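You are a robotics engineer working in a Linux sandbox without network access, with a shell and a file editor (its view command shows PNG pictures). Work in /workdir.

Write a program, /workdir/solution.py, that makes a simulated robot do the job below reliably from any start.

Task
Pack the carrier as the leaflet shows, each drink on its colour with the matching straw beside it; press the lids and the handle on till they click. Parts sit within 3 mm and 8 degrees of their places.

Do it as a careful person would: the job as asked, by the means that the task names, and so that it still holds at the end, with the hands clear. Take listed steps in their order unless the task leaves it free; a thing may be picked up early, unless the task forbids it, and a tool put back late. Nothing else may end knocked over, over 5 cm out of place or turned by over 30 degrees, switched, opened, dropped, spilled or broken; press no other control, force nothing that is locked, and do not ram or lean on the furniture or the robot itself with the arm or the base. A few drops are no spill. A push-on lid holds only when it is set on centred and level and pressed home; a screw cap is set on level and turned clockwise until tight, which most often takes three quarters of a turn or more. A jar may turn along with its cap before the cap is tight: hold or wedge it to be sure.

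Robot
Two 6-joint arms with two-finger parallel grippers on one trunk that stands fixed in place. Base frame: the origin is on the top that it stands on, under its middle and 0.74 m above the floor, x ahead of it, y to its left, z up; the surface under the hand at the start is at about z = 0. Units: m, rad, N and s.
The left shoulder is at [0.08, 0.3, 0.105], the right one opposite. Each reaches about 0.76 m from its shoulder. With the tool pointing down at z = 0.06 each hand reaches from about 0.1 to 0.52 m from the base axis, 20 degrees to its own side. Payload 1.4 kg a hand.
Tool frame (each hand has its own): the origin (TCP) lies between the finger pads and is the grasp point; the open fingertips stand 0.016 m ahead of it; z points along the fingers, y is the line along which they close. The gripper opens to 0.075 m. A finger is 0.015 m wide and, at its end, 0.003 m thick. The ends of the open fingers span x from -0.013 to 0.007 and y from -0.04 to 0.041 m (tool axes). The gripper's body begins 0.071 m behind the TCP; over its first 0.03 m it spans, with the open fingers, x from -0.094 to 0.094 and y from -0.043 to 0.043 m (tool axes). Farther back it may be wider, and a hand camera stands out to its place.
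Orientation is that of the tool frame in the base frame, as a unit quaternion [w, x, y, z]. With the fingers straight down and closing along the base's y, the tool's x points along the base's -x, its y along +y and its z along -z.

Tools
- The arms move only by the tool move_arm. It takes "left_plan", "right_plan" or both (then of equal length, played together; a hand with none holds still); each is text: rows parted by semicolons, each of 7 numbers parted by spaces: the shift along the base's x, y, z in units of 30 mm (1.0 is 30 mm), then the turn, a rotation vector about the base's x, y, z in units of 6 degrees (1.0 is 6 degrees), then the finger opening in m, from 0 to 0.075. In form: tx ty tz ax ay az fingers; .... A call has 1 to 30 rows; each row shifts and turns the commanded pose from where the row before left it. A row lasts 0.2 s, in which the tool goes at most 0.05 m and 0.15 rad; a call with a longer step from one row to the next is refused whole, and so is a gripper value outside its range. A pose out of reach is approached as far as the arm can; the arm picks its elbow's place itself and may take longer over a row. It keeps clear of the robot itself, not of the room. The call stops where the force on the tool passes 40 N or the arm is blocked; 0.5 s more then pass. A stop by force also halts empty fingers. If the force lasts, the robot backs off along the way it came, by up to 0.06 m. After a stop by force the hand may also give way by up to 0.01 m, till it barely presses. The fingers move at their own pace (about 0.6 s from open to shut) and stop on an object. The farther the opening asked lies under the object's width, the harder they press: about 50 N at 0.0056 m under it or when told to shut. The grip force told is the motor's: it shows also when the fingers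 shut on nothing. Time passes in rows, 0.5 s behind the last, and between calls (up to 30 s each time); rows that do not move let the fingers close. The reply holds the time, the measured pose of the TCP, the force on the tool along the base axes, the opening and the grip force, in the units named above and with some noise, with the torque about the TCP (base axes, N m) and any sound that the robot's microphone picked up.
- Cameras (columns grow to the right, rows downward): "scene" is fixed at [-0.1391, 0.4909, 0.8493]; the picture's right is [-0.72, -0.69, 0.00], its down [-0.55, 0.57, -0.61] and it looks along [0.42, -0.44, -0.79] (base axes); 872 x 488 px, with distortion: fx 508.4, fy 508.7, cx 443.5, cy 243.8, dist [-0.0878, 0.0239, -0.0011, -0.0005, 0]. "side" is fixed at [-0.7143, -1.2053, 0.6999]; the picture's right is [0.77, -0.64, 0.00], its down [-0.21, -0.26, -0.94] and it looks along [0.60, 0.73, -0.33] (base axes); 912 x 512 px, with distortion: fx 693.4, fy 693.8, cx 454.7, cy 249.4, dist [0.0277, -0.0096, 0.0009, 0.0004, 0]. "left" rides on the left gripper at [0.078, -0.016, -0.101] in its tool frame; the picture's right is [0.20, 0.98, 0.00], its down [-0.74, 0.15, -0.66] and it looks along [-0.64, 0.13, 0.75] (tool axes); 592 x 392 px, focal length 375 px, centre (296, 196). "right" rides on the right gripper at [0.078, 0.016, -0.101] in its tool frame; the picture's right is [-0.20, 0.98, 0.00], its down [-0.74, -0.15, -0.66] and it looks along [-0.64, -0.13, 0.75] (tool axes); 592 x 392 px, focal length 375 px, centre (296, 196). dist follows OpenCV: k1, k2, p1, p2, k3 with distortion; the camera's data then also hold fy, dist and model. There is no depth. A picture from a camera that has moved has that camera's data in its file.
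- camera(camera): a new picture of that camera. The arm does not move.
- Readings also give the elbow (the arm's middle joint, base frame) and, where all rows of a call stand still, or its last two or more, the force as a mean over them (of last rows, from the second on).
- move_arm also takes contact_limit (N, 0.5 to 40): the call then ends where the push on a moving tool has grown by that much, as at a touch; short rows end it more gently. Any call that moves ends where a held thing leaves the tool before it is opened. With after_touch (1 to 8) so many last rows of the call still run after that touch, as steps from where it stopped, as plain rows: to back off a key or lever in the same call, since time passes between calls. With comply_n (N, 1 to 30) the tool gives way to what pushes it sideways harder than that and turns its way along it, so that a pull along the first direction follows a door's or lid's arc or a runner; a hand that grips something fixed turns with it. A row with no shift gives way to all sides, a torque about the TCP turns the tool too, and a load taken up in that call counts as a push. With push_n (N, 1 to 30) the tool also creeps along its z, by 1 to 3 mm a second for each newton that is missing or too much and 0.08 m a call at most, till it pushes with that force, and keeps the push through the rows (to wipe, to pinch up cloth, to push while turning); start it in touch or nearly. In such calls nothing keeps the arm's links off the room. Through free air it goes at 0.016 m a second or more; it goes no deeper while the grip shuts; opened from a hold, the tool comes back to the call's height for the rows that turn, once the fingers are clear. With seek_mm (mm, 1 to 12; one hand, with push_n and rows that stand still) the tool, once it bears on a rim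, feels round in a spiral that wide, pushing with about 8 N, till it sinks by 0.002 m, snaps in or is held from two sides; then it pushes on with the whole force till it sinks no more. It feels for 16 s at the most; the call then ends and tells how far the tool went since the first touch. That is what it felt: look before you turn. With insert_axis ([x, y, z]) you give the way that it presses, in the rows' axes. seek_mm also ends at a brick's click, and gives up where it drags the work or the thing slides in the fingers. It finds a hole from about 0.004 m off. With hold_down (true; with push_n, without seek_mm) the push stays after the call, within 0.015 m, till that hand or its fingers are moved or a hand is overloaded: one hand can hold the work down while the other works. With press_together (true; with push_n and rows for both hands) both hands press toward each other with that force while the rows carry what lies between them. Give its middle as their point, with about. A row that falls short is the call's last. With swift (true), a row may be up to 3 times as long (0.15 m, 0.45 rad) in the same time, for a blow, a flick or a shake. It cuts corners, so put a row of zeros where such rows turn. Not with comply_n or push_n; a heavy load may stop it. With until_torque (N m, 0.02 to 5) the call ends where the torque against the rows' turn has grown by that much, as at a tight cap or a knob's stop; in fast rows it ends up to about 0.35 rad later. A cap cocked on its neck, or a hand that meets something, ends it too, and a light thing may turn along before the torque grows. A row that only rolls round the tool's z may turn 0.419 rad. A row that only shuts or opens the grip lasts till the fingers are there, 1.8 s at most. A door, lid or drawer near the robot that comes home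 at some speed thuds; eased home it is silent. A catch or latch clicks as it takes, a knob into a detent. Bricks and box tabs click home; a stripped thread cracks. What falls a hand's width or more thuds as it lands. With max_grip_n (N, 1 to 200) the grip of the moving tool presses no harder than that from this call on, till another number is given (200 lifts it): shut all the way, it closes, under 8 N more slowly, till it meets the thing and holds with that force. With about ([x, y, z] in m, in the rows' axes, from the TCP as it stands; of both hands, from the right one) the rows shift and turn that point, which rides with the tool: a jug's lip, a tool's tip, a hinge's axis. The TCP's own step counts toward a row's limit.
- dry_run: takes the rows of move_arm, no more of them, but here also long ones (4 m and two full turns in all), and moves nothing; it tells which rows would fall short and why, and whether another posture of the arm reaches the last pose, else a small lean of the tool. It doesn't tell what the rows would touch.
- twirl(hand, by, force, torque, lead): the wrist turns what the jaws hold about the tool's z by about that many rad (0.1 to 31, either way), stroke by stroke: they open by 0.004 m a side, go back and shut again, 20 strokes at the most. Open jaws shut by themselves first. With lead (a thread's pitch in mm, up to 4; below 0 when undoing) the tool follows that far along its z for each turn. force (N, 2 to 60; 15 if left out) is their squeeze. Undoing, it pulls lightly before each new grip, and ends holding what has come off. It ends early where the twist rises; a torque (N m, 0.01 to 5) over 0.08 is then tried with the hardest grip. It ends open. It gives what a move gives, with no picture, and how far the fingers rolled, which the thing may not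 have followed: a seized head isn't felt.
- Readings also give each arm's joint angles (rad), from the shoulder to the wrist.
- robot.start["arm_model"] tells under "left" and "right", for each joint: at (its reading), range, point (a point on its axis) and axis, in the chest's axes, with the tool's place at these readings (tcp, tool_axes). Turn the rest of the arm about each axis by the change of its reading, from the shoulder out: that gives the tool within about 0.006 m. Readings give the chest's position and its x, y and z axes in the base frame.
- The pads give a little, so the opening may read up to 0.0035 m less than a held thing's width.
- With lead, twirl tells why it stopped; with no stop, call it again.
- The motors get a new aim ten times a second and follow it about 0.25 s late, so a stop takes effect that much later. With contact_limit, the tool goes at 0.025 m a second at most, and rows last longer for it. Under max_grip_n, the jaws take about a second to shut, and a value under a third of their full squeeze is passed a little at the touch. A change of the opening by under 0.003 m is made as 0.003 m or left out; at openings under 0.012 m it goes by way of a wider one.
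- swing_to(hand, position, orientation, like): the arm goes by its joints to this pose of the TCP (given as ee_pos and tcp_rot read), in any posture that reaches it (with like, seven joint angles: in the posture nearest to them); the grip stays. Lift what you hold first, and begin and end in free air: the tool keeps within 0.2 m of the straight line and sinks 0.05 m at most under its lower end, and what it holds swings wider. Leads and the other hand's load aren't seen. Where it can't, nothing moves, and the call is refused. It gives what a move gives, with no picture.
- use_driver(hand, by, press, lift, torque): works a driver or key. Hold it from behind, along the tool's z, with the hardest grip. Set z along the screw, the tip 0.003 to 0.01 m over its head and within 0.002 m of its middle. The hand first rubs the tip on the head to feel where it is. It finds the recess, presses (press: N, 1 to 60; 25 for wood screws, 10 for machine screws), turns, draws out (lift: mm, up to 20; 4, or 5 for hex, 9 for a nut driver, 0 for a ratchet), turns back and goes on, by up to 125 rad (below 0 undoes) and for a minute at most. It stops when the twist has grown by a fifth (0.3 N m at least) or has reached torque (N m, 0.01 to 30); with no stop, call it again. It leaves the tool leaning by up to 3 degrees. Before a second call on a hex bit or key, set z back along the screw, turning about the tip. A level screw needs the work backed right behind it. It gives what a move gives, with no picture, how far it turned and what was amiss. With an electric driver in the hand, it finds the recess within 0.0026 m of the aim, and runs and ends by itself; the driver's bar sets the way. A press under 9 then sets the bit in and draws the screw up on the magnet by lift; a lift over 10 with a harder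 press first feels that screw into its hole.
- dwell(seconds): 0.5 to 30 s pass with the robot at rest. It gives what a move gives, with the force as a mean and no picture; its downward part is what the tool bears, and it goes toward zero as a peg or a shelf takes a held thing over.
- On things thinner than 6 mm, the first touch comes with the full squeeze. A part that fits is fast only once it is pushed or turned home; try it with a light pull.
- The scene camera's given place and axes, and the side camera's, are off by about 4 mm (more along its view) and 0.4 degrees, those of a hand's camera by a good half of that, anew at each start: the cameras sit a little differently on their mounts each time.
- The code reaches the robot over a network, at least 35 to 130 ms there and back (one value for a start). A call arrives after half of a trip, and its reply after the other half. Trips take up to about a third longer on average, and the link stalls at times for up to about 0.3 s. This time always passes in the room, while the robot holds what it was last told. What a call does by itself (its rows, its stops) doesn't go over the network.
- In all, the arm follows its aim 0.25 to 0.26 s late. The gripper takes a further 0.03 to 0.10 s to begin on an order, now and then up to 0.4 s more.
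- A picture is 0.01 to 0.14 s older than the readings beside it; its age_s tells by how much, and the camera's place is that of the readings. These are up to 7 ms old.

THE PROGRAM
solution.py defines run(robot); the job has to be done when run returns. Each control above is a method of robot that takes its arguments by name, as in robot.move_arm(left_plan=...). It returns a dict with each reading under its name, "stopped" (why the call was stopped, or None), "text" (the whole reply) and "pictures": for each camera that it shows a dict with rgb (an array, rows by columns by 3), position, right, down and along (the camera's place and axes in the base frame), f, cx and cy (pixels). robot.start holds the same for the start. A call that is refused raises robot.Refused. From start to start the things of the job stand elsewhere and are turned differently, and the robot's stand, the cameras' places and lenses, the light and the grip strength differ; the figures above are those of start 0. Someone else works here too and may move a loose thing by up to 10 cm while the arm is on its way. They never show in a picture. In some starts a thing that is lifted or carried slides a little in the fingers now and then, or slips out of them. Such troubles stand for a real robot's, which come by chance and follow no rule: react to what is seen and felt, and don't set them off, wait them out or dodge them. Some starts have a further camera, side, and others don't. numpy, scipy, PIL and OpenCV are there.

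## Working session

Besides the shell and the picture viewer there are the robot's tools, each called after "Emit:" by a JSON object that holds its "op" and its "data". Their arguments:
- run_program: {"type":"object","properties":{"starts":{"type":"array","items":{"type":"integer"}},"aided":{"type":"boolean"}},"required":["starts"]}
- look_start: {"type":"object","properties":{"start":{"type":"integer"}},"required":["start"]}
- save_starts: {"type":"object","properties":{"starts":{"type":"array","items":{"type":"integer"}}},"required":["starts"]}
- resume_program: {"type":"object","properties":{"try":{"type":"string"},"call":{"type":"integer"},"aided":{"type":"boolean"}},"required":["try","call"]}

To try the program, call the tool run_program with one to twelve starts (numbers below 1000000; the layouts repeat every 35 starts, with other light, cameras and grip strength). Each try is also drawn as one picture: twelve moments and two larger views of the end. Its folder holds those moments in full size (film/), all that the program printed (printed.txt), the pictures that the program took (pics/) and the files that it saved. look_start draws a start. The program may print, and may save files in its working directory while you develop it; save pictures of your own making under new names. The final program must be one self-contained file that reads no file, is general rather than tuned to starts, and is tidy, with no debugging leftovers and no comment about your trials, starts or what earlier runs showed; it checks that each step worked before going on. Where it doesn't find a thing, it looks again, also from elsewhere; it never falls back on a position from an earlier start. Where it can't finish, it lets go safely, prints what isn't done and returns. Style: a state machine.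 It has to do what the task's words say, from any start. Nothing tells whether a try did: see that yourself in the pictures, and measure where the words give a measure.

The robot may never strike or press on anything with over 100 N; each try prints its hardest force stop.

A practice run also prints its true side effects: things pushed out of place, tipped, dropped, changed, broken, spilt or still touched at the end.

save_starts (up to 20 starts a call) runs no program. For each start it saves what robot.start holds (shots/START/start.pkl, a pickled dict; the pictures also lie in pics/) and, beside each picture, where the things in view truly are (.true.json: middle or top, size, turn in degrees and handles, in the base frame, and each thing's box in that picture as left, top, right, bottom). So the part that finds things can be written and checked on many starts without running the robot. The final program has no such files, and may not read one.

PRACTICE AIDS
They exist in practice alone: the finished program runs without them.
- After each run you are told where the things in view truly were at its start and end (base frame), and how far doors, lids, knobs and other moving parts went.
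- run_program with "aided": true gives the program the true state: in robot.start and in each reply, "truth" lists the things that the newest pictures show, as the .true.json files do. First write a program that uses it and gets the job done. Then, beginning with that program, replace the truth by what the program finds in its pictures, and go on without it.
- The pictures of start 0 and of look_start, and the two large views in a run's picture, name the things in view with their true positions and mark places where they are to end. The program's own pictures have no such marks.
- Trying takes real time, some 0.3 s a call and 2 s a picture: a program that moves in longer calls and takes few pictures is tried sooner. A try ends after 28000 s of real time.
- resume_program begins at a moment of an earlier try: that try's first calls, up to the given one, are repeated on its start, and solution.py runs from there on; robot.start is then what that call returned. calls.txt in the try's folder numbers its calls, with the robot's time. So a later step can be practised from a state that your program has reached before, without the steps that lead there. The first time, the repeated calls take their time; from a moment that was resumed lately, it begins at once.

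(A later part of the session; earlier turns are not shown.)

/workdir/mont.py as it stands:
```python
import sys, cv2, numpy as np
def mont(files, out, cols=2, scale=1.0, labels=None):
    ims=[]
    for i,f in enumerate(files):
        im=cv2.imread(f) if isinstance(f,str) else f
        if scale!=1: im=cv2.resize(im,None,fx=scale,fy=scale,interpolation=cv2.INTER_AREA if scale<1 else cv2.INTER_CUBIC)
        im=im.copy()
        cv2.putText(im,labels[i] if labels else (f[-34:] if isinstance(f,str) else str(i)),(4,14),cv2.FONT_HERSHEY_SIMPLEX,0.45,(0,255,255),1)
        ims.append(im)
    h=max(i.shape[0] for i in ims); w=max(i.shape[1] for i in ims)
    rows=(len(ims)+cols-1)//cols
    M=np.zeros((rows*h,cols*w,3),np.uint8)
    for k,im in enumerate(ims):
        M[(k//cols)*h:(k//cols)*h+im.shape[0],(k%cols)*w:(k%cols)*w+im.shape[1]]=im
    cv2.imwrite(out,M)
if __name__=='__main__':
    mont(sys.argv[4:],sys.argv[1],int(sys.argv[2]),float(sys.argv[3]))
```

```bash
cd /workdir && cat src/p6_plan.py; cat src/p7_pilot.py
```

```text
# ---------------------------------------------------------------- planning

LEAFLET_FOOT, LEAFLET_LEAN, BACK_WALL = 0.515, 30 * DEG, 0.70
TALLEST = 0.16
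STRAIGHTEST_ELBOW = 0.44
CAMERA_KEEP_OFF, WRIST_KEEP_OFF = 0.078, 0.025      # from the axes of the upper arm and of the base
JOINT_WEIGHTS = np.array([0.35, 0.35, 0.35, 0.2, 0.2, 0.12])
BACK_OFF, JAW_ROOM = 0.06, 0.02
HOVER = 0.014       # over a seat's rim at the end of a carry
PARKED = {"left": np.array([55, -20, 95, 45, 0, 0]) * DEG, "right": np.array([-55, -20, 95, 45, 0, 0]) * DEG}


def room_gap(points):
    """Distance from the leaflet, which leans behind the work, and from the wall."""
    x, z = points[..., 0], points[..., 2]
    return np.minimum((LEAFLET_FOOT - x) * np.cos(LEAFLET_LEAN) + z * np.sin(LEAFLET_LEAN), BACK_WALL - x)


def spheres(centres, radii):
    """Points on the skin of spheres."""
    ways = unit(BALL.skin[::3])
    return (centres[:, None] + np.reshape(radii, (-1, 1, 1)) * ways).reshape(-1, 3)


class Space:
    """What one arm has to keep clear of, as things stand; an arm that is ignored counts as parked.
    On its ways it also keeps over `floor`, and leaves room for the held part to droop."""

    def __init__(self, belief, arm, opening, held=None, ignore=(), floor=0.0, droop=0.0, ground=TRAY * MM):
        self.belief, self.arm, self.floor = belief, arm, floor
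        self.base = belief.base(arm)
        self.limits = arm.limits + belief.part(arm, OFFSET)
        self.limits[0, 2] = STRAIGHTEST_ELBOW
        self.bodies = hand_bodies(arm.side, opening)
        self.held = None if held is None else inverse(belief.where(arm)) @ belief.where(held)
        self.max_tilt = held.kind.max_tilt if held else np.pi
        if held:
            self.bodies += [(solid, self.held) for solid in held.kind.solids]
            self.bodies += [(held.kind.solids[0], self.held @ pose(-droop * UP))] * (droop > 0)
        corners = [apply(local, solid.corners[::len(solid.corners) // 30 + 1]) for solid, local in self.bodies]
        self.corners = np.vstack(corners)
        self.table = np.repeat([0.02 if solid in PALMS[arm.side] else ground for solid, _ in self.bodies], [len(part) for part in corners])
        large = [spheres(np.linspace((0, 0, 0), (0, 0, 0.6), 25), 0.04), spheres(np.linspace(arm.base - 0.08 * UP, arm.base + 0.04 * UP, 4), 0.063)]
        small = [apply(where, solid.skin) for solid, where in belief.empty_stands]
        for thing in belief.known():
            if thing is not held and thing.parent is not arm:
                solids = thing.kind.stand * thing.in_stand if thing in ignore else thing.solids
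                small += [apply(belief.where(thing), solid.skin) for solid in solids]
        for other in belief.arms:
            if other is not arm:
                q = PARKED[other.side] if other in ignore else belief.joints(other)
                large.append(spheres(apply(belief.base(other), link_spheres(q)), LINK_RADII + 0.02))
                large += [apply(belief.base(other) @ forward(q)[0] @ where, solid.skin + 0.02 * unit(solid.skin - solid.middle))
                          for solid, where in hand_bodies(other.side, other.opening)]
        small, large = np.vstack([np.zeros((1, 3)), *small]), np.vstack(large)
        points = np.vstack([small[thinned(small, 7 * MM)], large[thinned(large, 20 * MM)]])
        self.obstacles = cKDTree(points[points[:, 2] > 0.012])

    def joints(self, tools):
        return backward(inverse(self.base) @ tools)

    def tools(self, q):
        return self.base @ forward(q)[0]

    def play(self, q):
        """Distance from the nearest joint limit; negative out of reach."""
        return np.nan_to_num(np.minimum(q - self.limits[0], self.limits[1] - q).min(-1), nan=-1.0)

    def height(self, q):
        """The height of the lowest point of the hand and its load."""
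        return apply(self.tools(q), self.corners)[..., 2].min(-1)

    def own_gap(self, q):
        """Distance from the postures in which the robot falls short: the hand's camera at the upper arm, or the wrist over the base."""
        tools, _, places = forward(self.belief.readings(self.arm, q))
        shoulder, elbow, swivel = places[:, 1], places[:, 2], places[:, 4]
        camera = norm(np.linspace(shoulder, elbow, 14, axis=1) - apply(tools, self.arm.mount[None, :3, 3]), axis=2).min(1)
        return np.minimum(camera - CAMERA_KEEP_OFF, (swivel * unit(shoulder)).sum(1) - WRIST_KEEP_OFF)

    def clearance(self, q, far=0.025):
        """Distance from the nearest obstacle, up to `far`, for a list of postures."""
        if len(q) > 200:
            return np.concatenate([self.clearance(q[k:k + 200], far) for k in range(0, len(q), 200)])
        tools, links = self.tools(q), apply(self.base, link_spheres(q))[:, 7:]
        gaps = self.obstacles.query(links, distance_upper_bound=LINK_RADII.max() + far)[0]
        result = (np.minimum(np.minimum(gaps, room_gap(links)), links[..., 2]) - LINK_RADII[7:]).min(1, initial=far)
        corners = apply(tools, self.corners)
        result = np.min([result, self.own_gap(q), np.minimum(corners[..., 2] - self.table, room_gap(corners)).min(1)], axis=0)
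        for solid, local in self.bodies:
            where = tools @ local
            middles = cKDTree(apply(where, solid.middle[None])[:, 0])
            pairs = middles.sparse_distance_matrix(self.obstacles, solid.radius + far, output_type="ndarray")
            rows = pairs["i"]
            points = np.einsum("ni,nij->nj", self.obstacles.data[pairs["j"]] - where[rows, :3, 3], where[rows, :3, :3])
            near = (np.abs(points - solid.middle) < np.ptp(solid.corners, axis=0) / 2 + far).all(1)
            np.minimum.at(result, rows[near], solid.gap(points[near]))
        return result

    def effort(self, tools, least=2.5 * MM):
        """The cost of passing through poses (..., stage, 4, 4); infinite where one is out of reach or too tight."""
        q = self.joints(tools)
        play = self.play(q).min(-1)
        usable = play > 0.05
        gap = np.full(play.shape, -1.0)
        if usable.any():
            gap[usable] = self.clearance(q[usable].reshape(-1, 6), 0.016).reshape(usable.sum(), -1).min(1)
        strain = np.nan_to_num(0.3 * q[..., 0, 4] ** 2 + 0.08 * q[..., 0, 5] ** 2 + 2 * (0.9 - q[..., 2].min(-1)).clip(0) ** 2)
        return np.where(gap > least, 3 * (1 - gap / 0.016).clip(0) ** 2 + 2 * (1 - play / 0.2).clip(0) ** 2 + strain, np.inf)

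    def levelled(self, q):
        """The postures, changed where need be so that a part that is held upright isn't tilted too far."""
        if self.held is None or (self.belief.where(self.arm) @ self.held)[2, 2] < np.cos(self.max_tilt + 20 * DEG):
            return q
        parts = self.tools(q) @ self.held
        excess = (np.arccos(parts[:, 2, 2].clip(-1, 1)) - 0.6 * self.max_tilt).clip(0)
        parts[:, :3, :3] = pose(turn=unit(np.cross(parts[:, :3, 2], UP)) * excess[:, None])[:, :3, :3] @ parts[:, :3, :3]
        return self.joints(parts @ inverse(self.held))

    def route(self, start, goal):
        """Via points from one posture to another, with as wide a margin as can be found; None if there is no way."""
        if self.play(goal) < 0 or self.clearance(goal[None])[0] < 0:
            return None
        for margin, rounds in ((0.022, 4), (0.014, 5), (0.008, 8)):
            via = Road(self, np.array([start, goal]), margin).search(rounds)
            if via is not None:
                return via
        return None

    def viewpoints(self, targets, weights, distances, shuns=None, squint=0.0):
        """Postures from which the camera sees much of the weighted target points, best first.
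        With `squint` it may look past them by that angle, which leaves more to choose from in a tight place."""
        count, weights = 60000 if squint else 12000, weights / weights.sum()
        aims = targets[RANDOM.choice(len(targets), count, p=weights)]
        height, bearing = RANDOM.uniform(20 * DEG, 88 * DEG, count), RANDOM.uniform(0, 2 * np.pi, count)
        along = -np.c_[np.cos(height) * np.cos(bearing), np.cos(height) * np.sin(bearing), np.sin(height)]
        right = unit(np.cross(along, RANDOM.normal(size=(count, 3))))
        cameras = frame(right, np.cross(along, right), along, aims - along * RANDOM.uniform(*distances, (count, 1)))
        cameras = cameras @ about(X_AXIS, -12 * DEG) @ about(Y_AXIS, RANDOM.uniform(-squint, squint, count))
        q = self.joints(cameras @ inverse(self.arm.mount))
        usable = np.nonzero((self.play(q) > 0.1) & (np.abs(q[:, 4]) < 1.0) & (np.abs(q[:, 0]) < 1.7))[0]
        usable = usable[self.height(q[usable]) > self.floor + 0.02][:count // 20]
        if not len(usable):
            return []
        usable = usable[self.clearance(q[usable]) > 0.024]
        q, cameras = q[usable], cameras[usable]
        seen = apply(inverse(cameras), targets)
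        across, down = np.moveaxis(seen[..., :2] / seen[..., 2:].clip(0.01), -1, 0)
        framed = (np.abs(across) < 0.7) & (down > -0.45) & ((down < -0.17) | (np.abs(across) < 0.2) & (down < 0.3))
        framed &= norm(seen, axis=2) < 1.3 * distances[1]
        worth = 1 / (1 + norm((q - self.belief.joints(self.arm)) * JOINT_WEIGHTS, axis=1))
        if shuns is not None:
            worth *= 0.3 + norm(np.cross(unit(targets.mean(0) - cameras[:, :3, 3]), shuns), axis=1) ** 2
        best = np.argsort(-(framed @ weights) * worth)[:25]
        bodies = self.belief.bodies([self.arm])
        shown = np.array([(framed[k] & ~hidden(targets + 0.02 * unit(cameras[k, :3, 3] - targets), bodies, 0.0, eye=cameras[k, :3, 3])) @ weights
                          for k in best])
        return [(shown[k] * worth[best[k]], q[best[k]]) for k in np.argsort(-shown * worth[best]) if shown[k] > 0]


def joint_distance(a, b):
    return norm((a - b) * JOINT_WEIGHTS, axis=-1)


class Road:
    """The search for a way between two postures: a tree grows from each end, mostly upward, until the two can be joined.
    The margin shrinks near an end that is itself tighter."""

    def __init__(self, space, ends, margin):
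        self.space, self.ends, self.margin = space, ends, margin
        self.end_tools, self.end_gaps, self.end_heights = space.tools(ends), space.clearance(ends), space.height(ends)
        self.least_upright = -1.0
        if space.held is not None:
            tilt = np.arccos((self.end_tools @ space.held)[:, 2, 2].clip(-1, 1)).max()
            self.least_upright = np.cos(min(np.pi, max(space.max_tilt, tilt + 3 * DEG)))

    def free(self, q):
        tools = self.space.tools(q)
        away = norm(tools[:, None, :3, 3] - self.end_tools[:, :3, 3], axis=2) + 0.05 * norm(q[:, None] - self.ends, axis=2)
        needed = np.minimum(self.margin, (self.end_gaps - 2 * MM + 5 * self.margin * away).min(1))
        upright = self.space.held is None or (tools @ self.space.held)[:, 2, 2] >= self.least_upright
        high = self.space.height(q) >= np.minimum(self.space.floor, (self.end_heights - 3 * MM + 0.4 * away).min(1))
        return upright & high & (self.space.clearance(q, self.margin) >= needed)

    def open(self, starts, stops):
        """Which straight ways are free; checked ever more finely while they still seem so."""
        result, pieces = np.ones(len(starts), bool), joint_distance(starts, stops) / 0.009
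        for count in 2 ** np.arange(1, 9):
            rows = np.nonzero(result & (pieces > count / 2))[0]
            if len(rows):
                q = starts[rows, None] + (np.arange(1, count, 2) / count)[:, None] * (stops - starts)[rows, None]
                result[rows] = self.free(q.reshape(-1, 6)).reshape(len(rows), -1).all(1)
        return result

    def grow(self, paths, aim):
        """Adds paths that go one step farther than those there are."""
        parents = [paths[k] for k in RANDOM.integers(len(paths), size=150) * (RANDOM.random(150) < 0.8)]
        tips = np.array([path[-1] for path in parents])
        size, lift, share = RANDOM.random((3, len(tips), 1))
        q = tips + size * (RANDOM.normal(size=tips.shape) * 0.03 / JOINT_WEIGHTS - 0.6 * lift * np.eye(6)[1] + share ** 3 * (aim - tips))
        q = self.space.levelled(q)
        rows = np.nonzero(self.space.play(q) > min(0.04, self.space.play(self.ends).min()))[0]
        rows = rows[self.free(q[rows])][:40] if len(rows) else rows
        paths += [np.vstack([parents[k], q[k]]) for k in rows[self.open(tips[rows], q[rows])]]

    def search(self, rounds):
        trees, tried = [[end[None]] for end in self.ends], np.zeros((1, 1), bool)
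        for _ in range(rounds):
            out, back = (np.array([path[-1] for path in paths]) for paths in trees)
            costs = [np.array([(joint_distance(path[1:], path[:-1]) + 0.02).sum() for path in paths]) for paths in trees]
            totals = np.add.outer(*costs) + joint_distance(out[:, None], back)
            tried = np.pad(tried, [(0, len(out) - tried.shape[0]), (0, len(back) - tried.shape[1])])
            order = np.argsort(totals, axis=None)
            order = order[~tried.flat[order]]
            order = order[np.unique((np.linspace(0, 1, 120) ** 2 * (len(order) - 1)).astype(int))] if len(order) else order
            for first in range(0, len(order), 15):
                a, b = np.unravel_index(order[first:first + 15], totals.shape)
                tried[a, b] = True
                for k in np.nonzero(self.open(out[a], back[b]))[0]:
                    return self.shortened(np.vstack([trees[0][a[k]], trees[1][b[k]][::-1]]))
            for paths, aim in zip(trees, self.ends[::-1]):
                self.grow(paths, aim)
        return None

    def shortened(self, path):
        """The via points that can't be left out."""
        via, here = [], 0
        while here < len(path) - 1:
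            ahead = path[here + 2:]
            here += 1 + np.nonzero(np.r_[True, self.open(np.broadcast_to(path[here], ahead.shape), ahead)])[0][-1]
            via.append(path[here])
        return np.array(via)


def holds(kind, shallow):
    """All ways to hold a part: (tool pose in the part, grip, cost). Shallow ones keep the fingertips off the table under a fallen part."""
    result = []
    signs, backs = (1,) if kind.round else (1, -1), (0, 5, 8, 11, 13.5) if shallow else (0,)
    for grip, sign, angle, back in itertools.product(kind.grips, signs, np.arange(-180, 180, 7.5) * DEG, backs):
        y = sign * grip.axis
        z = -UP if abs(y[2]) < 0.5 else X_AXIS
        tool = frame(np.cross(y, z), y, z, np.multiply(grip.point, MM)) @ about(Y_AXIS, -angle) @ pose(-back * MM * UP)
        gaps = (solid.gap(apply(inverse(tool @ where), kind.skin)).min() for solid, where in hand_bodies("left", jaw_room(grip)))
        if tool[2, 2] < 0.2 and min(gaps) > 0.5 * MM:
            lean = np.arccos(-tool[2, 2])
            result.append((tool, grip, grip.cost + 0.4 * back + (lean / kind.easy_lean) ** 2 * (2 if tool[2, 0] > 0 else 1)))
    return result


def jaw_room(grip):
    """The opening with which the fingers go round a part."""
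    return min(OPEN, grip.width * MM + JAW_ROOM)


def spins(kind):
    return about(UP, np.arange(0, 360, 15 if kind.round else 180) * DEG)


def lift_height(thing):
    return 0.02 + thing.kind.droop + (thing.kind.depth if thing.kind.stand or isinstance(thing.parent, Thing) else 0.005)


def pick_stages(tools, lift):
    """The poses that a hand passes through to take a part at the tool poses given."""
    return np.stack([tools, tools @ pose(-BACK_OFF * UP), tools @ pose(-BACK_OFF / 2 * UP), pose(lift * UP) @ tools], -3)


@dataclass
class Plan:
    """Who takes a part, how (the tool's pose in the part's frame) and where to. With no grip, the shut fingers only press on it."""
    arm: Arm
    hold: np.ndarray
    grip: Grip
    goal: Seat

    @property
    def opening(self):
        return jaw_room(self.grip) if self.grip else 0.0


def best_push(belief, thing, seat, whim=0.0):
    """The most upright way to set the shut fingertips on top of a part; None if there is none."""
    tip, near, far = np.array(FINGER_CUTS[0][:3]) * MM
    leans = np.arange(-40, 41, 5) * DEG
    edges = np.outer(np.where(leans > 0, near, far), X_AXIS) + tip * UP
    tools = pose(thing.kind.crown * UP) @ about(UP, np.arange(0, 360, 10) * DEG)[:, None] @ about(Y_AXIS, np.pi - leans) @ pose(-edges)
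    stages = pose(np.outer([0, BACK_OFF / 2], UP)) @ (belief.where(thing) @ tools)[:, :, None]
    costs = np.array([Space(belief, arm, 0.0, ignore=[thing, *belief.arms]).effort(stages) for arm in belief.arms])
    costs += (leans / (20 * DEG)) ** 2 + whim * RANDOM.random(costs.shape)
    k, *tool = np.unravel_index(costs.argmin(), costs.shape)
    return Plan(belief.arms[k], tools[tuple(tool)], None, seat) if np.isfinite(costs.min()) else None


def free_spots(belief, thing):
    """Poses in which a part could stand on a tray, among the places that other parts have left."""
    places = np.array([other.home.local[:3, 3] for other in belief.things if other.home and not other.kind.stand]).reshape(-1, 3)
    first, second = np.nonzero(np.triu(norm(places[:, None] - places, axis=2) < 0.14))
    places = (places[first] + places[second]) / 2
    if not len(places):
        return np.zeros((0, 4, 4))
    turns = about(UP, np.arange(0, 180, 180 if thing.kind.round else 15) * DEG)
    spots = (pose(places[thinned(places, 0.02)])[:, None] @ turns).reshape(-1, 4, 4)
    on_tray = cKDTree(places[:, :2]).query(apply(spots, thing.kind.foot)[..., :2])[0].max(1) < 0.034
    others = Space(belief, belief.arms[0], OPEN, ignore=[thing, *belief.arms]).obstacles
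    return spots[on_tray & (others.query(apply(spots, thing.kind.skin))[0].min(1) > 0.02)]


def best_plan(belief, thing, seat, whim=0.0):
    """The best way to bring a part to its seat, or to a spot from which a better grip can; None if there is none.
    `whim` varies the choice."""
    kind = thing.kind
    choices = [(arm, *hold) for arm in belief.arms for hold in holds(kind, belief.lies(thing))]
    tools, dislike = (np.array([choice[column] for choice in choices]) for column in (1, 3))
    dislike = dislike + whim * RANDOM.random(len(choices))

    def efforts(poses, wanted, lift, room, ground=TRAY * MM):
        result = np.full((len(choices), len(poses)), np.inf)
        for arm, grip in itertools.product(belief.arms, kind.grips):
            rows = wanted & [choice[0] is arm and choice[2] is grip for choice in choices]
            if rows.any():
                space = Space(belief, arm, min(OPEN, grip.width * MM + room), ignore=[thing, *belief.arms], ground=ground)
                result[rows] = space.effort(pick_stages(poses @ tools[rows, None], lift))
        return result

    everyone = np.ones(len(choices), bool)
    turns = spins(kind) if kind.round else np.eye(4)[None]
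    lowest = apply(belief.where(thing), kind.skin)[:, 2].min()
    picks = efforts(belief.where(thing) @ turns, everyone, lift_height(thing), JAW_ROOM, lowest.clip(-TRAY * MM, TRAY * MM))
    takes = dislike + picks.min(1)
    puts = efforts(belief.where(seat) @ spins(kind), everyone, kind.depth + kind.droop + HOVER, JAW_ROOM / 2).min(1)
    totals, goals = (takes + puts)[:, None], [seat]
    detour, pardon = (30, 0) if kind.stand else (1.5, 0.7)     # a part that needs a stand is set down only if it must be
    spots = free_spots(belief, thing) if totals.min() > detour + 1 and thing.parent is None else []
    if len(spots):
        relays = efforts((spots[:, None] @ spins(kind)).reshape(-1, 4, 4), np.isfinite(takes) | np.isfinite(puts), lift_height(thing), JAW_ROOM)
        relays = relays.reshape(len(choices), len(spots), -1).min(2)
        totals = np.c_[totals, detour + (takes - pardon * dislike)[:, None] + relays + ((dislike + puts)[:, None] + relays).min(0)]
        goals += [Seat(None, spot, FLAT_DEPTH) for spot in spots]
    if not np.isfinite(totals).any():
        return None
    row, column = np.unravel_index(totals.argmin(), totals.shape)
    return Plan(choices[row][0], turns[picks[row].argmin()] @ tools[row], choices[row][2], goals[column])


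# ---------------------------------------------------------------- moving by the belief

FAST, LADEN, SLOW = 0.16, 0.11, 0.04
LANDING_NOISE = np.array([2.0, 2.5, 3.0, 3.0, 2.5, 2.5]) / 1000
SMALLEST_STEP = np.array([4, 4, 8, 6, 4, 4]) / 1000
JOINT_SETS = np.array(list(itertools.product((0, 1), repeat=6)))[1:]


def best_joint_steps(rates, error):
    """The joint steps that leave the least error, given that a joint can't step finely and lands roughly."""
    designs = rates * JOINT_SETS[:, None]
    steps = np.linalg.solve(designs.swapaxes(1, 2) @ designs + np.eye(6) / 0.03 ** 2, (error @ designs)[..., None])[..., 0]
    steps = np.sign(steps) * np.maximum(np.abs(steps), SMALLEST_STEP) * JOINT_SETS
    costs = ((steps @ rates.T - error) ** 2).sum(1) + JOINT_SETS @ (norm(rates, axis=0) * LANDING_NOISE) ** 2
    return steps[costs.argmin()]


class Pilot:
    """Moves the arms to true poses, as far as the belief knows them."""

    def __init__(self, belief):
        self.belief = belief
        self.floor = TALLEST      # ways are kept over this height

    def load(self, arm):
        return next((thing for thing in self.belief.things if thing.parent is arm), None)

    def space(self, arm, droop=0.0):
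        return Space(self.belief, arm, arm.opening, self.load(arm), floor=self.floor, droop=droop)

    def travel(self, arm, goal):
        """Goes to a posture round all obstacles. False if there is no way."""
        if arm.adrift:
            arm.aim_here()
        load = self.load(arm)
        route = self.space(arm, load.kind.droop if load else 0.0).route(self.belief.joints(arm), goal)
        for posture in [] if route is None else route:
            arm.follow([self.belief.readings(arm, posture)], LADEN if load else FAST)
        return route is not None

    def slide(self, arm, tool, speed=SLOW):
        """Moves the tool in a straight line to a pose, or as far as it reaches."""
        start = self.belief.where(arm)
        tools = start @ step(np.linspace(0, 1, 7)[1:, None] * twist_of(inverse(start) @ tool))
        path = backward(inverse(self.belief.base(arm)) @ tools)
        path = path[np.isfinite(path).all(1)]
        if len(path):
            arm.follow(self.belief.readings(arm, path), speed)

    def ease(self, arm, shift):
        """Shifts the tool by so much, or as far as the room round it doesn't get tighter."""
        space = self.space(arm)
        q = space.joints(pose(np.linspace(0, 1, 25)[:, None] * shift) @ self.belief.where(arm))
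        q = q[np.logical_and.accumulate(np.isfinite(q).all(1))]
        if len(q):
            gaps = space.clearance(q)
            with contextlib.suppress(FellShort):
                self.slide(arm, space.tools(q[np.logical_and.accumulate(gaps >= min(gaps[0] - 3 * MM, 2 * MM))][-1]))

    def back_off(self, arm):
        """Draws the hand back along its fingers, or more steeply upward if something is in that way."""
        space, tool = self.space(arm), self.belief.where(arm)
        shifts = BACK_OFF * unit(np.linspace(-tool[:3, 2], UP, 4))
        q = space.joints(pose(shifts[:, None] * np.linspace(0, 1, 7)[:, None]) @ tool)
        gaps = np.where(space.play(q) > 0, space.clearance(np.nan_to_num(q).reshape(-1, 6)).reshape(len(q), -1), -1.0)
        enough = min(gaps[0, 0], 6 * MM) - 2 * MM
        self.slide(arm, pose(shifts[gaps.min(1).clip(max=enough).argmax()]) @ tool)

    def levers(self, arm, point):
        """How each joint shifts a point of the tool and turns the tool, in the table's axes."""
        at = apply(self.belief.where(arm), np.array([point]))[0]
        return adjoint(pose(-at)) @ self.belief.rates(arm)[:, self.belief.slots[arm][OFFSET]]

    def dip(self, arm, point, depth):
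        """Lowers a point of the tool by the shoulder alone. The other joints stay stuck, so it doesn't wander sideways."""
        arm.follow([arm.q - depth / self.levers(arm, point)[2, 1] * np.eye(6)[1]], SLOW / 2)

    def before_dip(self, arm, tool, point, depth):
        """The pose from which a dip of that depth ends at the tool pose given."""
        at, lever = pose(apply(tool, np.array([point]))[0]), self.levers(arm, point)[:, 1]
        return at @ step(depth * lever / lever[2]) @ inverse(at) @ tool

    def error(self, arm, tool, point):
        """The shift of a point of the tool and the turn, in the table's axes, that lead to a pose."""
        now = self.belief.where(arm)
        return np.r_[((tool - now) @ [*point, 1])[:3], twist_of(tool @ inverse(now))[3:]]

    def settle(self, arm, tool, point, scale, tries=8):
        """Creeps until the error, multiplied by the matrix `scale`, is under one. Returns what is left of it."""
        for attempt in range(tries + 1):
            error = scale @ self.error(arm, tool, point)
            if norm(error) < 1 + 0.06 * attempt or attempt == tries:
                return norm(error)
            arm.creep(best_joint_steps(scale @ self.levers(arm, point), error))

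    def strain(self, arm, point, force):
        """How far the joints' aims have to lead for a point of the tool to bear on something with a force (N, table's axes)."""
        return force @ self.levers(arm, point)[:3] / STIFFNESS

    def park(self, arm):
        return np.abs(self.belief.joints(arm) - PARKED[arm.side]).max() < 0.15 or self.travel(arm, PARKED[arm.side])

    def inspect(self, arms, targets, distances, weights=None, **options):
        """Has the best placed of the arms look at the target points. Returns that arm and its picture, or None."""
        weights = np.ones(len(targets)) if weights is None else weights
        choices = [(share, arm, q) for arm in arms for share, q in self.space(arm).viewpoints(targets, weights, distances, **options)[:3]]
        for _, arm, q in sorted(choices, key=lambda choice: -choice[0]):
            if self.travel(arm, q):
                return arm, self.belief.look(arm)
        return None
```

```bash
cd /workdir && P=runs/041_start183/ov && python mont.py /tmp/m4.png 3 0.85 $P/{111,112,113,114,115,116}.jpg
```

```text
(no output)
```

View /tmp/m4.png

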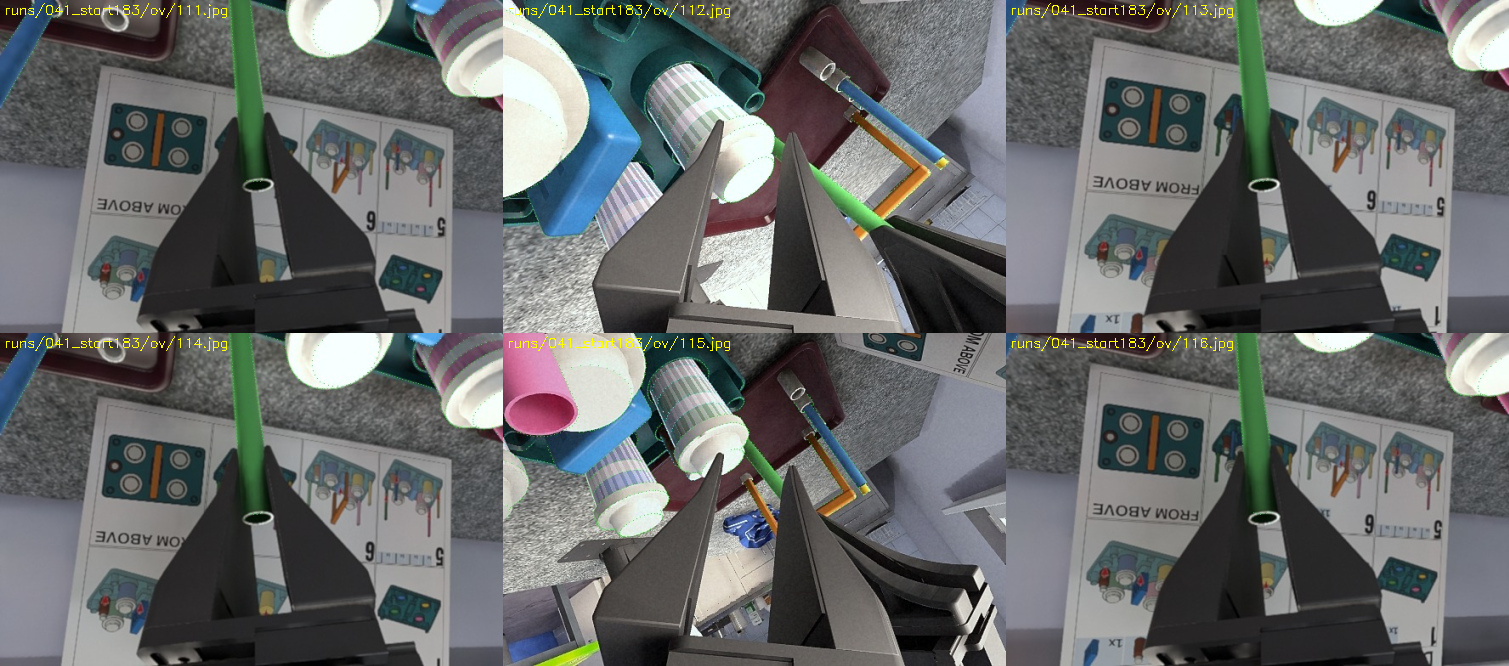

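```bash
cd /workdir && grep -n "^def \|^class \|^[A-Z_]* = " src/p3_vision.py; sed -n '/^PICTURE_NOISE/,/^def convincing/p' src/p3_vision.py
```

```text
4:SHADES = {"teal": (165, 200, 0.22, 0.15), "green": (90, 155, 0.22, 0.25), "blue": (198, 235, 0.25, 0.3),
6:PROFILE_STEP = 0.5
10:def ramp(value, edge, width):
14:class View:
68:def hidden(points, bodies, grow=1.5 * MM, reach=1.0, eye=np.zeros(3)):
81:def silhouette(view, solid, where):
98:class Outline:
105:def outline(view, solids, rims, where, others):
130:def edge_profiles(view, edge, reach):
162:def edge_rates(view, edge, where):
169:def peaks(profiles, expected, window):
182:def best_guess(profiles, rates, start):
201:class Match:
215:def match(view, solids, rims, expected, covariance, others, rough=False):
257:def convincing(view, kind, found, others):
270:def colour_score(view, kind, poses, taken):
290:def likely_poses(view, camera, kind, rest, taken):
PICTURE_NOISE, SHAPE_NOISE = spread(0.2, 0.08), spread(0.3, 0.6)


def ramp(value, edge, width):
    return np.clip((value - edge) / width + 0.5, 0, 1)


class View:
    """A hand camera's picture with its colour cast taken out. A coloured wall can pass for a cast in one picture,
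    so each adds its estimate to the camera's list of `casts`, of which the median counts."""

    def __init__(self, picture, casts):
        rgb = np.asarray(picture["rgb"], np.float32)
        self.focal = picture["f"]
        self.centre = np.array([picture["cx"], picture["cy"]]) - 0.5
        self.size = np.array(rgb.shape[1::-1])
        pixels = cv2.blur(rgb, (5, 5))[::4, ::4].reshape(-1, 3) + 1
        tint = pixels / pixels.mean(1, keepdims=True)
        cast = np.ones(3, np.float32)
        for tolerance in (0.25, 0.12, 0.08):
            greys = (np.abs(tint / cast - 1).max(1) < tolerance) & (pixels.max(1) < 245)
            if greys.sum() > 200:
                cast = np.median(tint[greys], axis=0)
        casts.append(cast)
        self.rgb = rgb / np.median(casts, axis=0)
        self.level = np.clip(np.percentile(pixels[greys].mean(1), 75) if greys.any() else 140, 90, 170)
        self.hue, self.saturation, value = cv2.split(cv2.cvtColor(cv2.GaussianBlur(self.rgb, (0, 0), 0.8) / 255, cv2.COLOR_RGB2HSV))
        self.brightness = value * 255 / self.level
        self.masks = {}

    def mask(self, colour):
        """How well each pixel fits a colour, from 0 to 1."""
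        if colour not in self.masks:
            if colour == "grey":
                fit = 1 - ramp(self.saturation, 0.3, 0.1)
            elif colour == "smooth":
                fit = 1 - ramp(cv2.medianBlur(np.abs(self.brightness - cv2.medianBlur(self.brightness, 5)), 5), 0.016, 0.012)
            elif colour == "white":
                fit = (1 - ramp(self.saturation, 0.19, 0.08)) * ramp(self.brightness, 1.05, 0.25) * self.mask("smooth")
            elif colour == "any":       # deep shade and glare hide a colour
                fit = 0.8 * np.maximum(1 - ramp(self.brightness, 0.5, 0.2), ramp(self.brightness, 1.2, 0.2) * self.mask("smooth"))
            else:
                low, high, saturation, brightness = SHADES[colour]
                fit = (ramp(self.hue, low, 8) * (1 - ramp(self.hue, high, 8)) * ramp(self.saturation, saturation, 0.1)
                       * ramp(self.brightness, brightness, 0.2))
            self.masks[colour] = fit.astype(np.float32)
        return self.masks[colour]

    def project(self, points):
        return points[..., :2] / np.maximum(points[..., 2:], 0.005) * self.focal + self.centre

    def shows(self, points, border=3):
        pixels = self.project(points)
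        return (points[..., 2] > 0.03) & ((pixels > border) & (pixels < self.size - 1 - border)).all(-1)

    @staticmethod
    def sample(image, pixels):
        pixels = pixels.astype(np.float32)
        return cv2.remap(image, pixels[..., 0], pixels[..., 1], cv2.INTER_LINEAR, borderMode=cv2.BORDER_REPLICATE)


def hidden(points, bodies, grow=1.5 * MM, reach=1.0, eye=np.zeros(3)):
    """Which points the bodies, given as (solid, pose), hide from the eye."""
    result = np.zeros(len(points), bool)
    ways = unit(points - eye)
    for solid, where in bodies:
        middle = where[:3, :3] @ solid.middle + where[:3, 3] - eye
        near = ~result & (middle @ middle - (ways @ middle).clip(0) ** 2 < (solid.radius + abs(grow)) ** 2)
        if near.any():
            axes, origin = where[:3, :3], where[:3, 3]
            result[near] = solid.crossed((eye - origin) @ axes, (points[near] - origin) @ axes, grow, reach)
    return result


def silhouette(view, solid, where):
    """Points about 4 pixels apart on a solid's outline, and the outward normals in the picture."""
    corners = apply(where, solid.corners)
    if corners[:, 2].min() < 0.01:
        return np.zeros((0, 3)), np.zeros((0, 2))
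    pixels = view.project(corners)
    order = cv2.convexHull(pixels.astype(np.float32), returnPoints=False)[:, 0]
    order = np.r_[order, order[0]]
    sides = np.diff(pixels[order], axis=0)
    run = np.r_[0, norm(sides, axis=1).cumsum()]
    at = np.arange(2, run[-1], 4.0)
    depths = 1 / np.interp(at, run, 1 / corners[order, 2])
    rays = np.stack([np.interp(at, run, c) for c in (corners[order] / corners[order, 2:]).T], 1)
    return rays * depths[:, None], unit(sides)[np.searchsorted(run, at) - 1] @ [[0, -1], [1, 0]]


@dataclass
class Outline:
    """A part's visible edge points in the camera's frame, each with the colour inside it or another of the looks below."""
    points: np.ndarray
    normals: np.ndarray
    colours: np.ndarray


def outline(view, solids, rims, where, others):
    parts = []
    for solid in solids:
        if solid.look:
            points, normals = silhouette(view, solid, where)
            alike = [(s, where) for s in solids if s is not solid and s.colour == solid.colour]
            unlike = [(s, where) for s in solids if s.colour != solid.colour]
            keep = ~hidden(points, alike, 0.5 * MM, 10.0) & ~hidden(points, unlike, 0.0)
            parts.append((points[keep], normals[keep], np.full(keep.sum(), solid.look)))
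    for look, (points, outward) in rims.items():
        along = view.project(apply(where, points + np.cross(outward, UP) * 0.1 * MM))
        points = apply(where, points)
        turned_away = (outward @ where[:3, :3].T * unit(points)).sum(1)
        if look in ("richer", "paler"):
            keep = turned_away < -0.3
        else:
            keep = ~hidden(points, [(s, where) for s in solids], -0.8 * MM) & (points @ where[:3, 2] < -0.2 * norm(points, axis=1))
            keep &= turned_away > (0.05 if look in SHADES else -1)
        parts.append((points[keep], (unit(along - view.project(points)) @ [[0, -1], [1, 0]])[keep], np.full(keep.sum(), look)))
    points, normals, colours = (np.concatenate(column) for column in zip(*parts))
    keep = view.shows(points)
    keep[keep] = ~hidden(points[keep], others)
    return Outline(points[keep], normals[keep], colours[keep])


def edge_profiles(view, edge, reach):
    """For each edge point, how much the picture looks like that edge at each offset along its normal."""
    offsets = np.arange(-reach - 6, reach + 6.1, PROFILE_STEP)
    line = view.project(edge.points)[:, None] + offsets[:, None] * edge.normals[:, None]
    across = edge.normals[:, None] @ [[0, 1], [-1, 0]]
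    rgb = sum(view.sample(view.rgb, line + shift * across) for shift in (-1.3, 0, 1.3)) / 3
    slope = norm(gaussian_filter1d(rgb, 1.4, axis=1, order=1), axis=2) / PROFILE_STEP / view.level
    result = np.zeros_like(slope)
    for colour in np.unique(edge.colours):
        rows = edge.colours == colour
        if colour == "rim":
            crest = (-gaussian_filter1d(np.log(rgb[rows].mean(2) + 15), 2, axis=1, order=2)).clip(0)
            result[rows] = crest / (crest + 0.015) * maximum_filter1d(view.sample(view.mask("teal"), line[rows]), 15, axis=1)
        elif colour == "plain":
            result[rows] = slope[rows] / (slope[rows] + 0.05)
        elif colour in ("richer", "paler"):
            chroma = np.ptp(rgb[rows], axis=2) / (rgb[rows].max(2) + 15)
            change = (gaussian_filter1d(chroma, 1.6, axis=1, order=1) * (1 if colour == "richer" else -1)).clip(0) / PROFILE_STEP
            result[rows] = change / (change + 0.04)
        elif colour == "lit face":
            fall = (-gaussian_filter1d(rgb[rows].mean(2), 1.4, axis=1, order=1)).clip(0) / PROFILE_STEP / view.level
            result[rows] = fall / (fall + 0.05) * ramp(np.roll(rgb[rows].max(2), 4, 1) / view.level, 0.85, 0.3)
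        else:
            fit = view.sample(view.mask(colour), line[rows])
            inside = np.roll(maximum_filter1d(np.maximum(fit, view.sample(view.mask("any"), line[rows])), 7, axis=1), 7, 1)
            outside = np.roll(fit, -6, 1)
            weight = inside * (1 - (0 if colour == "grey" else 0.75) * outside)
            result[rows] = slope[rows] / (slope[rows] + 0.12) * gaussian_filter1d(maximum_filter1d(weight, 7, axis=1), 1, axis=1)
    result[~((line > 1) & (line < view.size - 2)).all(-1)] = 0
    return result[:, 12:-12]


def edge_rates(view, edge, where):
    """How many pixels each edge point moves along its normal for a twist of the part in its own frame."""
    points, normals = edge.points, edge.normals
    shift = np.c_[normals, -(normals * points[:, :2]).sum(1) / points[:, 2]] * view.focal / points[:, 2:]
    return np.c_[shift @ where[:3, :3], np.cross(points - where[:3, 3], shift) @ where[:3, :3]]


def peaks(profiles, expected, window):
    """Offset and strength of the best edge near each expected offset."""
    reach = (profiles.shape[1] - 1) / 2 * PROFILE_STEP
    offsets = np.arange(profiles.shape[1]) * PROFILE_STEP - reach
    middle = profiles[:, 1:-1]
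    tops = middle * (middle >= profiles[:, :-2]) * (middle > profiles[:, 2:])
    score = tops * np.exp(-0.5 * ((offsets[1:-1] - expected[:, None]) / window) ** 2)
    rows, best = np.arange(len(profiles)), score.argmax(1) + 1
    before, top, after = (profiles[rows, best + k] for k in (-1, 0, 1))
    shift = (0.5 * (before - after) / np.minimum(before - 2 * top + after, -1e-6)).clip(-0.5, 0.5)
    return offsets[best] + shift * PROFILE_STEP, tops[rows, best - 1]


def best_guess(profiles, rates, start):
    """Annealed random search for the deviation, in standard deviations, that puts most points on edges."""
    rows = np.arange(0, len(rates), len(rates) // 200 + 1)
    middle = profiles[:, 1:-1]
    tops = (middle * (middle >= profiles[:, :-2]) * (middle > profiles[:, 2:]))[rows]
    typical = norm(rates[rows], axis=1).mean()
    guesses = start[None] * 0
    for scale in (1.2, 0.5, 0.25, 0.12, 0.06):
        guesses = np.vstack([guesses, guesses[RANDOM.integers(len(guesses), size=900)] + scale * RANDOM.normal(size=(900, 6))])
        blur = max(0.8, 0.15 * scale * typical) / PROFILE_STEP
        table = gaussian_filter1d(maximum_filter1d(tops, int(blur) * 2 + 1, axis=1), blur, axis=1)
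        columns = np.rint((guesses - start) @ rates[rows].T / PROFILE_STEP + (tops.shape[1] - 1) / 2).astype(int)
        hits = table[np.arange(len(rows)), columns.clip(0, tops.shape[1] - 1)] * ((columns >= 0) & (columns < tops.shape[1]))
        score = hits.mean(1) * min(len(rates), 80) - 0.5 * (guesses ** 2).sum(1)
        guesses = guesses[np.argsort(-score)[:25]]
    return guesses[0]


@dataclass
class Match:
    """A part's pose in the camera's frame, and what the edges alone say about a twist from that pose."""
    where: np.ndarray
    information: np.ndarray
    pull: np.ndarray
    count: int
    support: float

    @property
    def merit(self):
        """How many more points lie on edges than would in clutter."""
        return self.count * (self.support - 0.6)


def match(view, solids, rims, expected, covariance, others, rough=False):
    """Fits a part's outline to the picture, starting from its expected pose. None if too little shows.
    A rough outline is trusted less, above all for its distance."""
    values, vectors = np.linalg.eigh(covariance)
    root = vectors * np.sqrt(values.clip(0))
    deviation = np.zeros(6)
    for stage in range(4):
        where = expected @ step(root @ deviation)
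        edge = outline(view, solids, rims, where, others)
        if len(edge.points) < 20:
            return None
        rates = edge_rates(view, edge, where)
        scaled = rates @ root
        unsure = np.percentile(norm(scaled, axis=1), 80)
        reach = int(np.clip((3 * unsure + 3, unsure + 3, 4, 4)[stage], 4, 60))
        profiles = edge_profiles(view, edge, reach)
        start = deviation
        if stage == 0 and unsure > 1:
            deviation = best_guess(profiles, scaled, start)
        design = np.c_[scaled, 0.35 * (edge.colours != "rim")]
        estimate = np.r_[deviation, 0]
        for window in ((5, 3), (4, 2.5), (2, 1.5), (1.5, 1.2))[stage]:
            offsets, strengths = peaks(profiles, design @ estimate - scaled @ start, window)
            for _ in range(3):
                misses = offsets - design @ estimate + scaled @ start
                weights = ramp(strengths, 0.3, 0.3) / (1 + (misses / (0.6 * window)) ** 2) ** 2
                weights /= max(0.36, 0.008 * weights.sum())
                normal = design.T @ (design * weights[:, None])
                estimate = np.linalg.solve(normal + np.eye(7), design.T @ (weights * (offsets + scaled @ start)))
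        deviation = estimate[:6]
    design = np.c_[rates, design[:, 6]]
    normal, pull = design.T @ (design * weights[:, None]), design.T @ (weights * offsets)
    share = normal[:6, 6] / (normal[6, 6] + 1)
    information, pull = normal[:6, :6] - np.outer(share, normal[6, :6]), pull[:6] - share * pull[6]
    middle = edge.points.mean(0)
    sight_line = np.r_[middle @ where[:3, :3], 0, 0, 0]
    to_part = adjoint(pose(apply(inverse(where), middle[None])[0]))
    noise = to_part @ (PICTURE_NOISE + rough * SHAPE_NOISE) @ to_part.T + rough * 0.012 ** 2 * np.outer(sight_line, sight_line)
    soften = inverse(np.eye(6) + information @ noise)
    return Match(where, soften @ information, soften @ pull, len(offsets), float(np.mean((strengths > 0.3) & (np.abs(misses) < 1.5))))


def convincing(view, kind, found, others):
```

```bash
cd /workdir && sed -n '/^def trace_absorb/,/^def /p' devlib.py; grep -n "def straw" -A 12 src/p2_parts.py; grep -h "SHIFT.*straw held" runs/0{35,36,37,39,41}_*/log.txt | wc -l; ls -d runs/0{3,4}*/st | wc -l;  ls -d runs/0{2,3,4}*/st | tr '\n' ' '; nproc
```

```text
def trace_absorb(out=print):
    _a=Belief.absorb
    def absorb(s,arm,node,found):
        exp,rates=s.relative(arm,node);soft=np.eye(6);I=soft@found.information
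        d=twist_of(inverse(exp)@found.where);pull=soft@found.pull+I@d;C=rates@s.covariance@rates.T
        Ci=np.linalg.pinv(I,rcond=1e-9);nis=pull@Ci@np.linalg.solve(np.eye(6)+I@C,pull)
        _a(s,arm,node,found)
        out('    ',getattr(node,'name','fingers'),'n',found.count,'sup %.2f'%found.support,'nis %.0f'%nis,d[:3]*1000,d[3:]/DEG)
    Belief.absorb=absorb
94:def straw(colour):
95-    return Kind("straw", [lathe([(6, 0), (6, 150)], colour)], [Grip((0, 0, z), Y_AXIS, 12, (z - 70) / 100) for z in (70, 85, 100, 115, 135)],
96-                squeeze=15, depth=35.3 * MM, stand=[lathe([(9.9, 0.3), (9.9, 30.2)], "grey")])
97-
98-
99-LID = Kind("lid", [lathe([(29.6, 0), (29.6, 8.3)], "white", "grey"), lathe([(21, 8), (17.8, 22.2)], "white", "grey")],
100-           [Grip((0, 0, z), Y_AXIS, 39, (z - 25) / 10) for z in (26.3, 28)], easy_lean=28 * DEG, depth=6 * MM, press=32, topples=False,
101-           rims={"lit face": circles((17.8, 22.2), (29.7, 8.1))})
102-BOTTLE = Kind("bottle", [lathe([(14, 0), (14, 51), (10.5, 59)], "brown", "plain"), lathe([(9, 59.6), (9, 70.6), (7.8, 71.8)], "white", "grey")],
103-              [Grip((0, 0, 43), Y_AXIS, 28), Grip((0, 0, 53), Y_AXIS, 28, 0.4), Grip((0, 0, 76), Y_AXIS, 18, 1.4)], depth=15 * MM)
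104-PACK = Kind("ice pack", [block((-11.2, -35.3, 0), (11.2, 35.3, 70), 5.5, "blue")],
105-            [Grip((0, 0, z), X_AXIS, 22, (z - 58) / 20) for z in (58, 68)] + [Grip((0, 0, 45), Y_AXIS, 70.6, 4.0)], round=False, depth=17 * MM)
106-HANDLE = Kind("handle", [block((-9.2, -75, 125), (9.2, 75, 142.5), 5.3, "orange")]
17
19
runs/020_start0/st runs/020_start4/st runs/020_start6/st runs/020_start9/st runs/021_start48/st runs/021_start50/st runs/021_start51/st runs/021_start53/st runs/021_start54/st runs/021_start55/st runs/021_start56/st runs/021_start57/st runs/021_start58/st runs/021_start59/st runs/021_start60/st runs/022_start60/st runs/023_start60/st runs/024_start60/st runs/024_start61/st runs/024_start63/st runs/024_start64/st runs/024_start65/st runs/024_start66/st runs/024_start67/st runs/024_start68/st runs/024_start69/st runs/024_start70/st runs/024_start71/st runs/026_start73/st runs/026_start80/st runs/026_start85/st runs/026_start86/st runs/026_start88/st runs/026_start89/st runs/026_start90/st runs/026_start91/st runs/026_start92/st runs/026_start93/st runs/027_start100/st runs/027_start101/st runs/027_start102/st runs/027_start103/st runs/027_start104/st runs/027_start80/st runs/027_start94/st runs/027_start95/st runs/027_start96/st runs/027_start97/st runs/027_start98/st runs/027_start99/st runs/028_start105/st runs/028_start106/st runs/028_start107/st runs/028_start108/st runs/028_start109/st runs/028_start110/st runs/028_start111/st runs/028_start112/st runs/028_start113/st runs/028_start114/st runs/028_start115/st runs/028_start94/st runs/029_start112/st runs/029_start116/st runs/029_start117/st runs/029_start118/st runs/029_start119/st runs/029_start120/st runs/029_start121/st runs/029_start123/st runs/029_start124/st runs/029_start125/st runs/029_start126/st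 runs/030_start125/st runs/031_start125/st runs/032_start125/st runs/035_start139/st runs/035_start146/st runs/037_start146/st runs/039_start163/st runs/039_start164/st runs/039_start165/st runs/039_start166/st runs/039_start169/st runs/039_start171/st runs/039_start172/st runs/039_start174/st runs/039_start186/st runs/039_start187/st runs/039_start195/st runs/039_start199/st runs/041_start183/st 2
```

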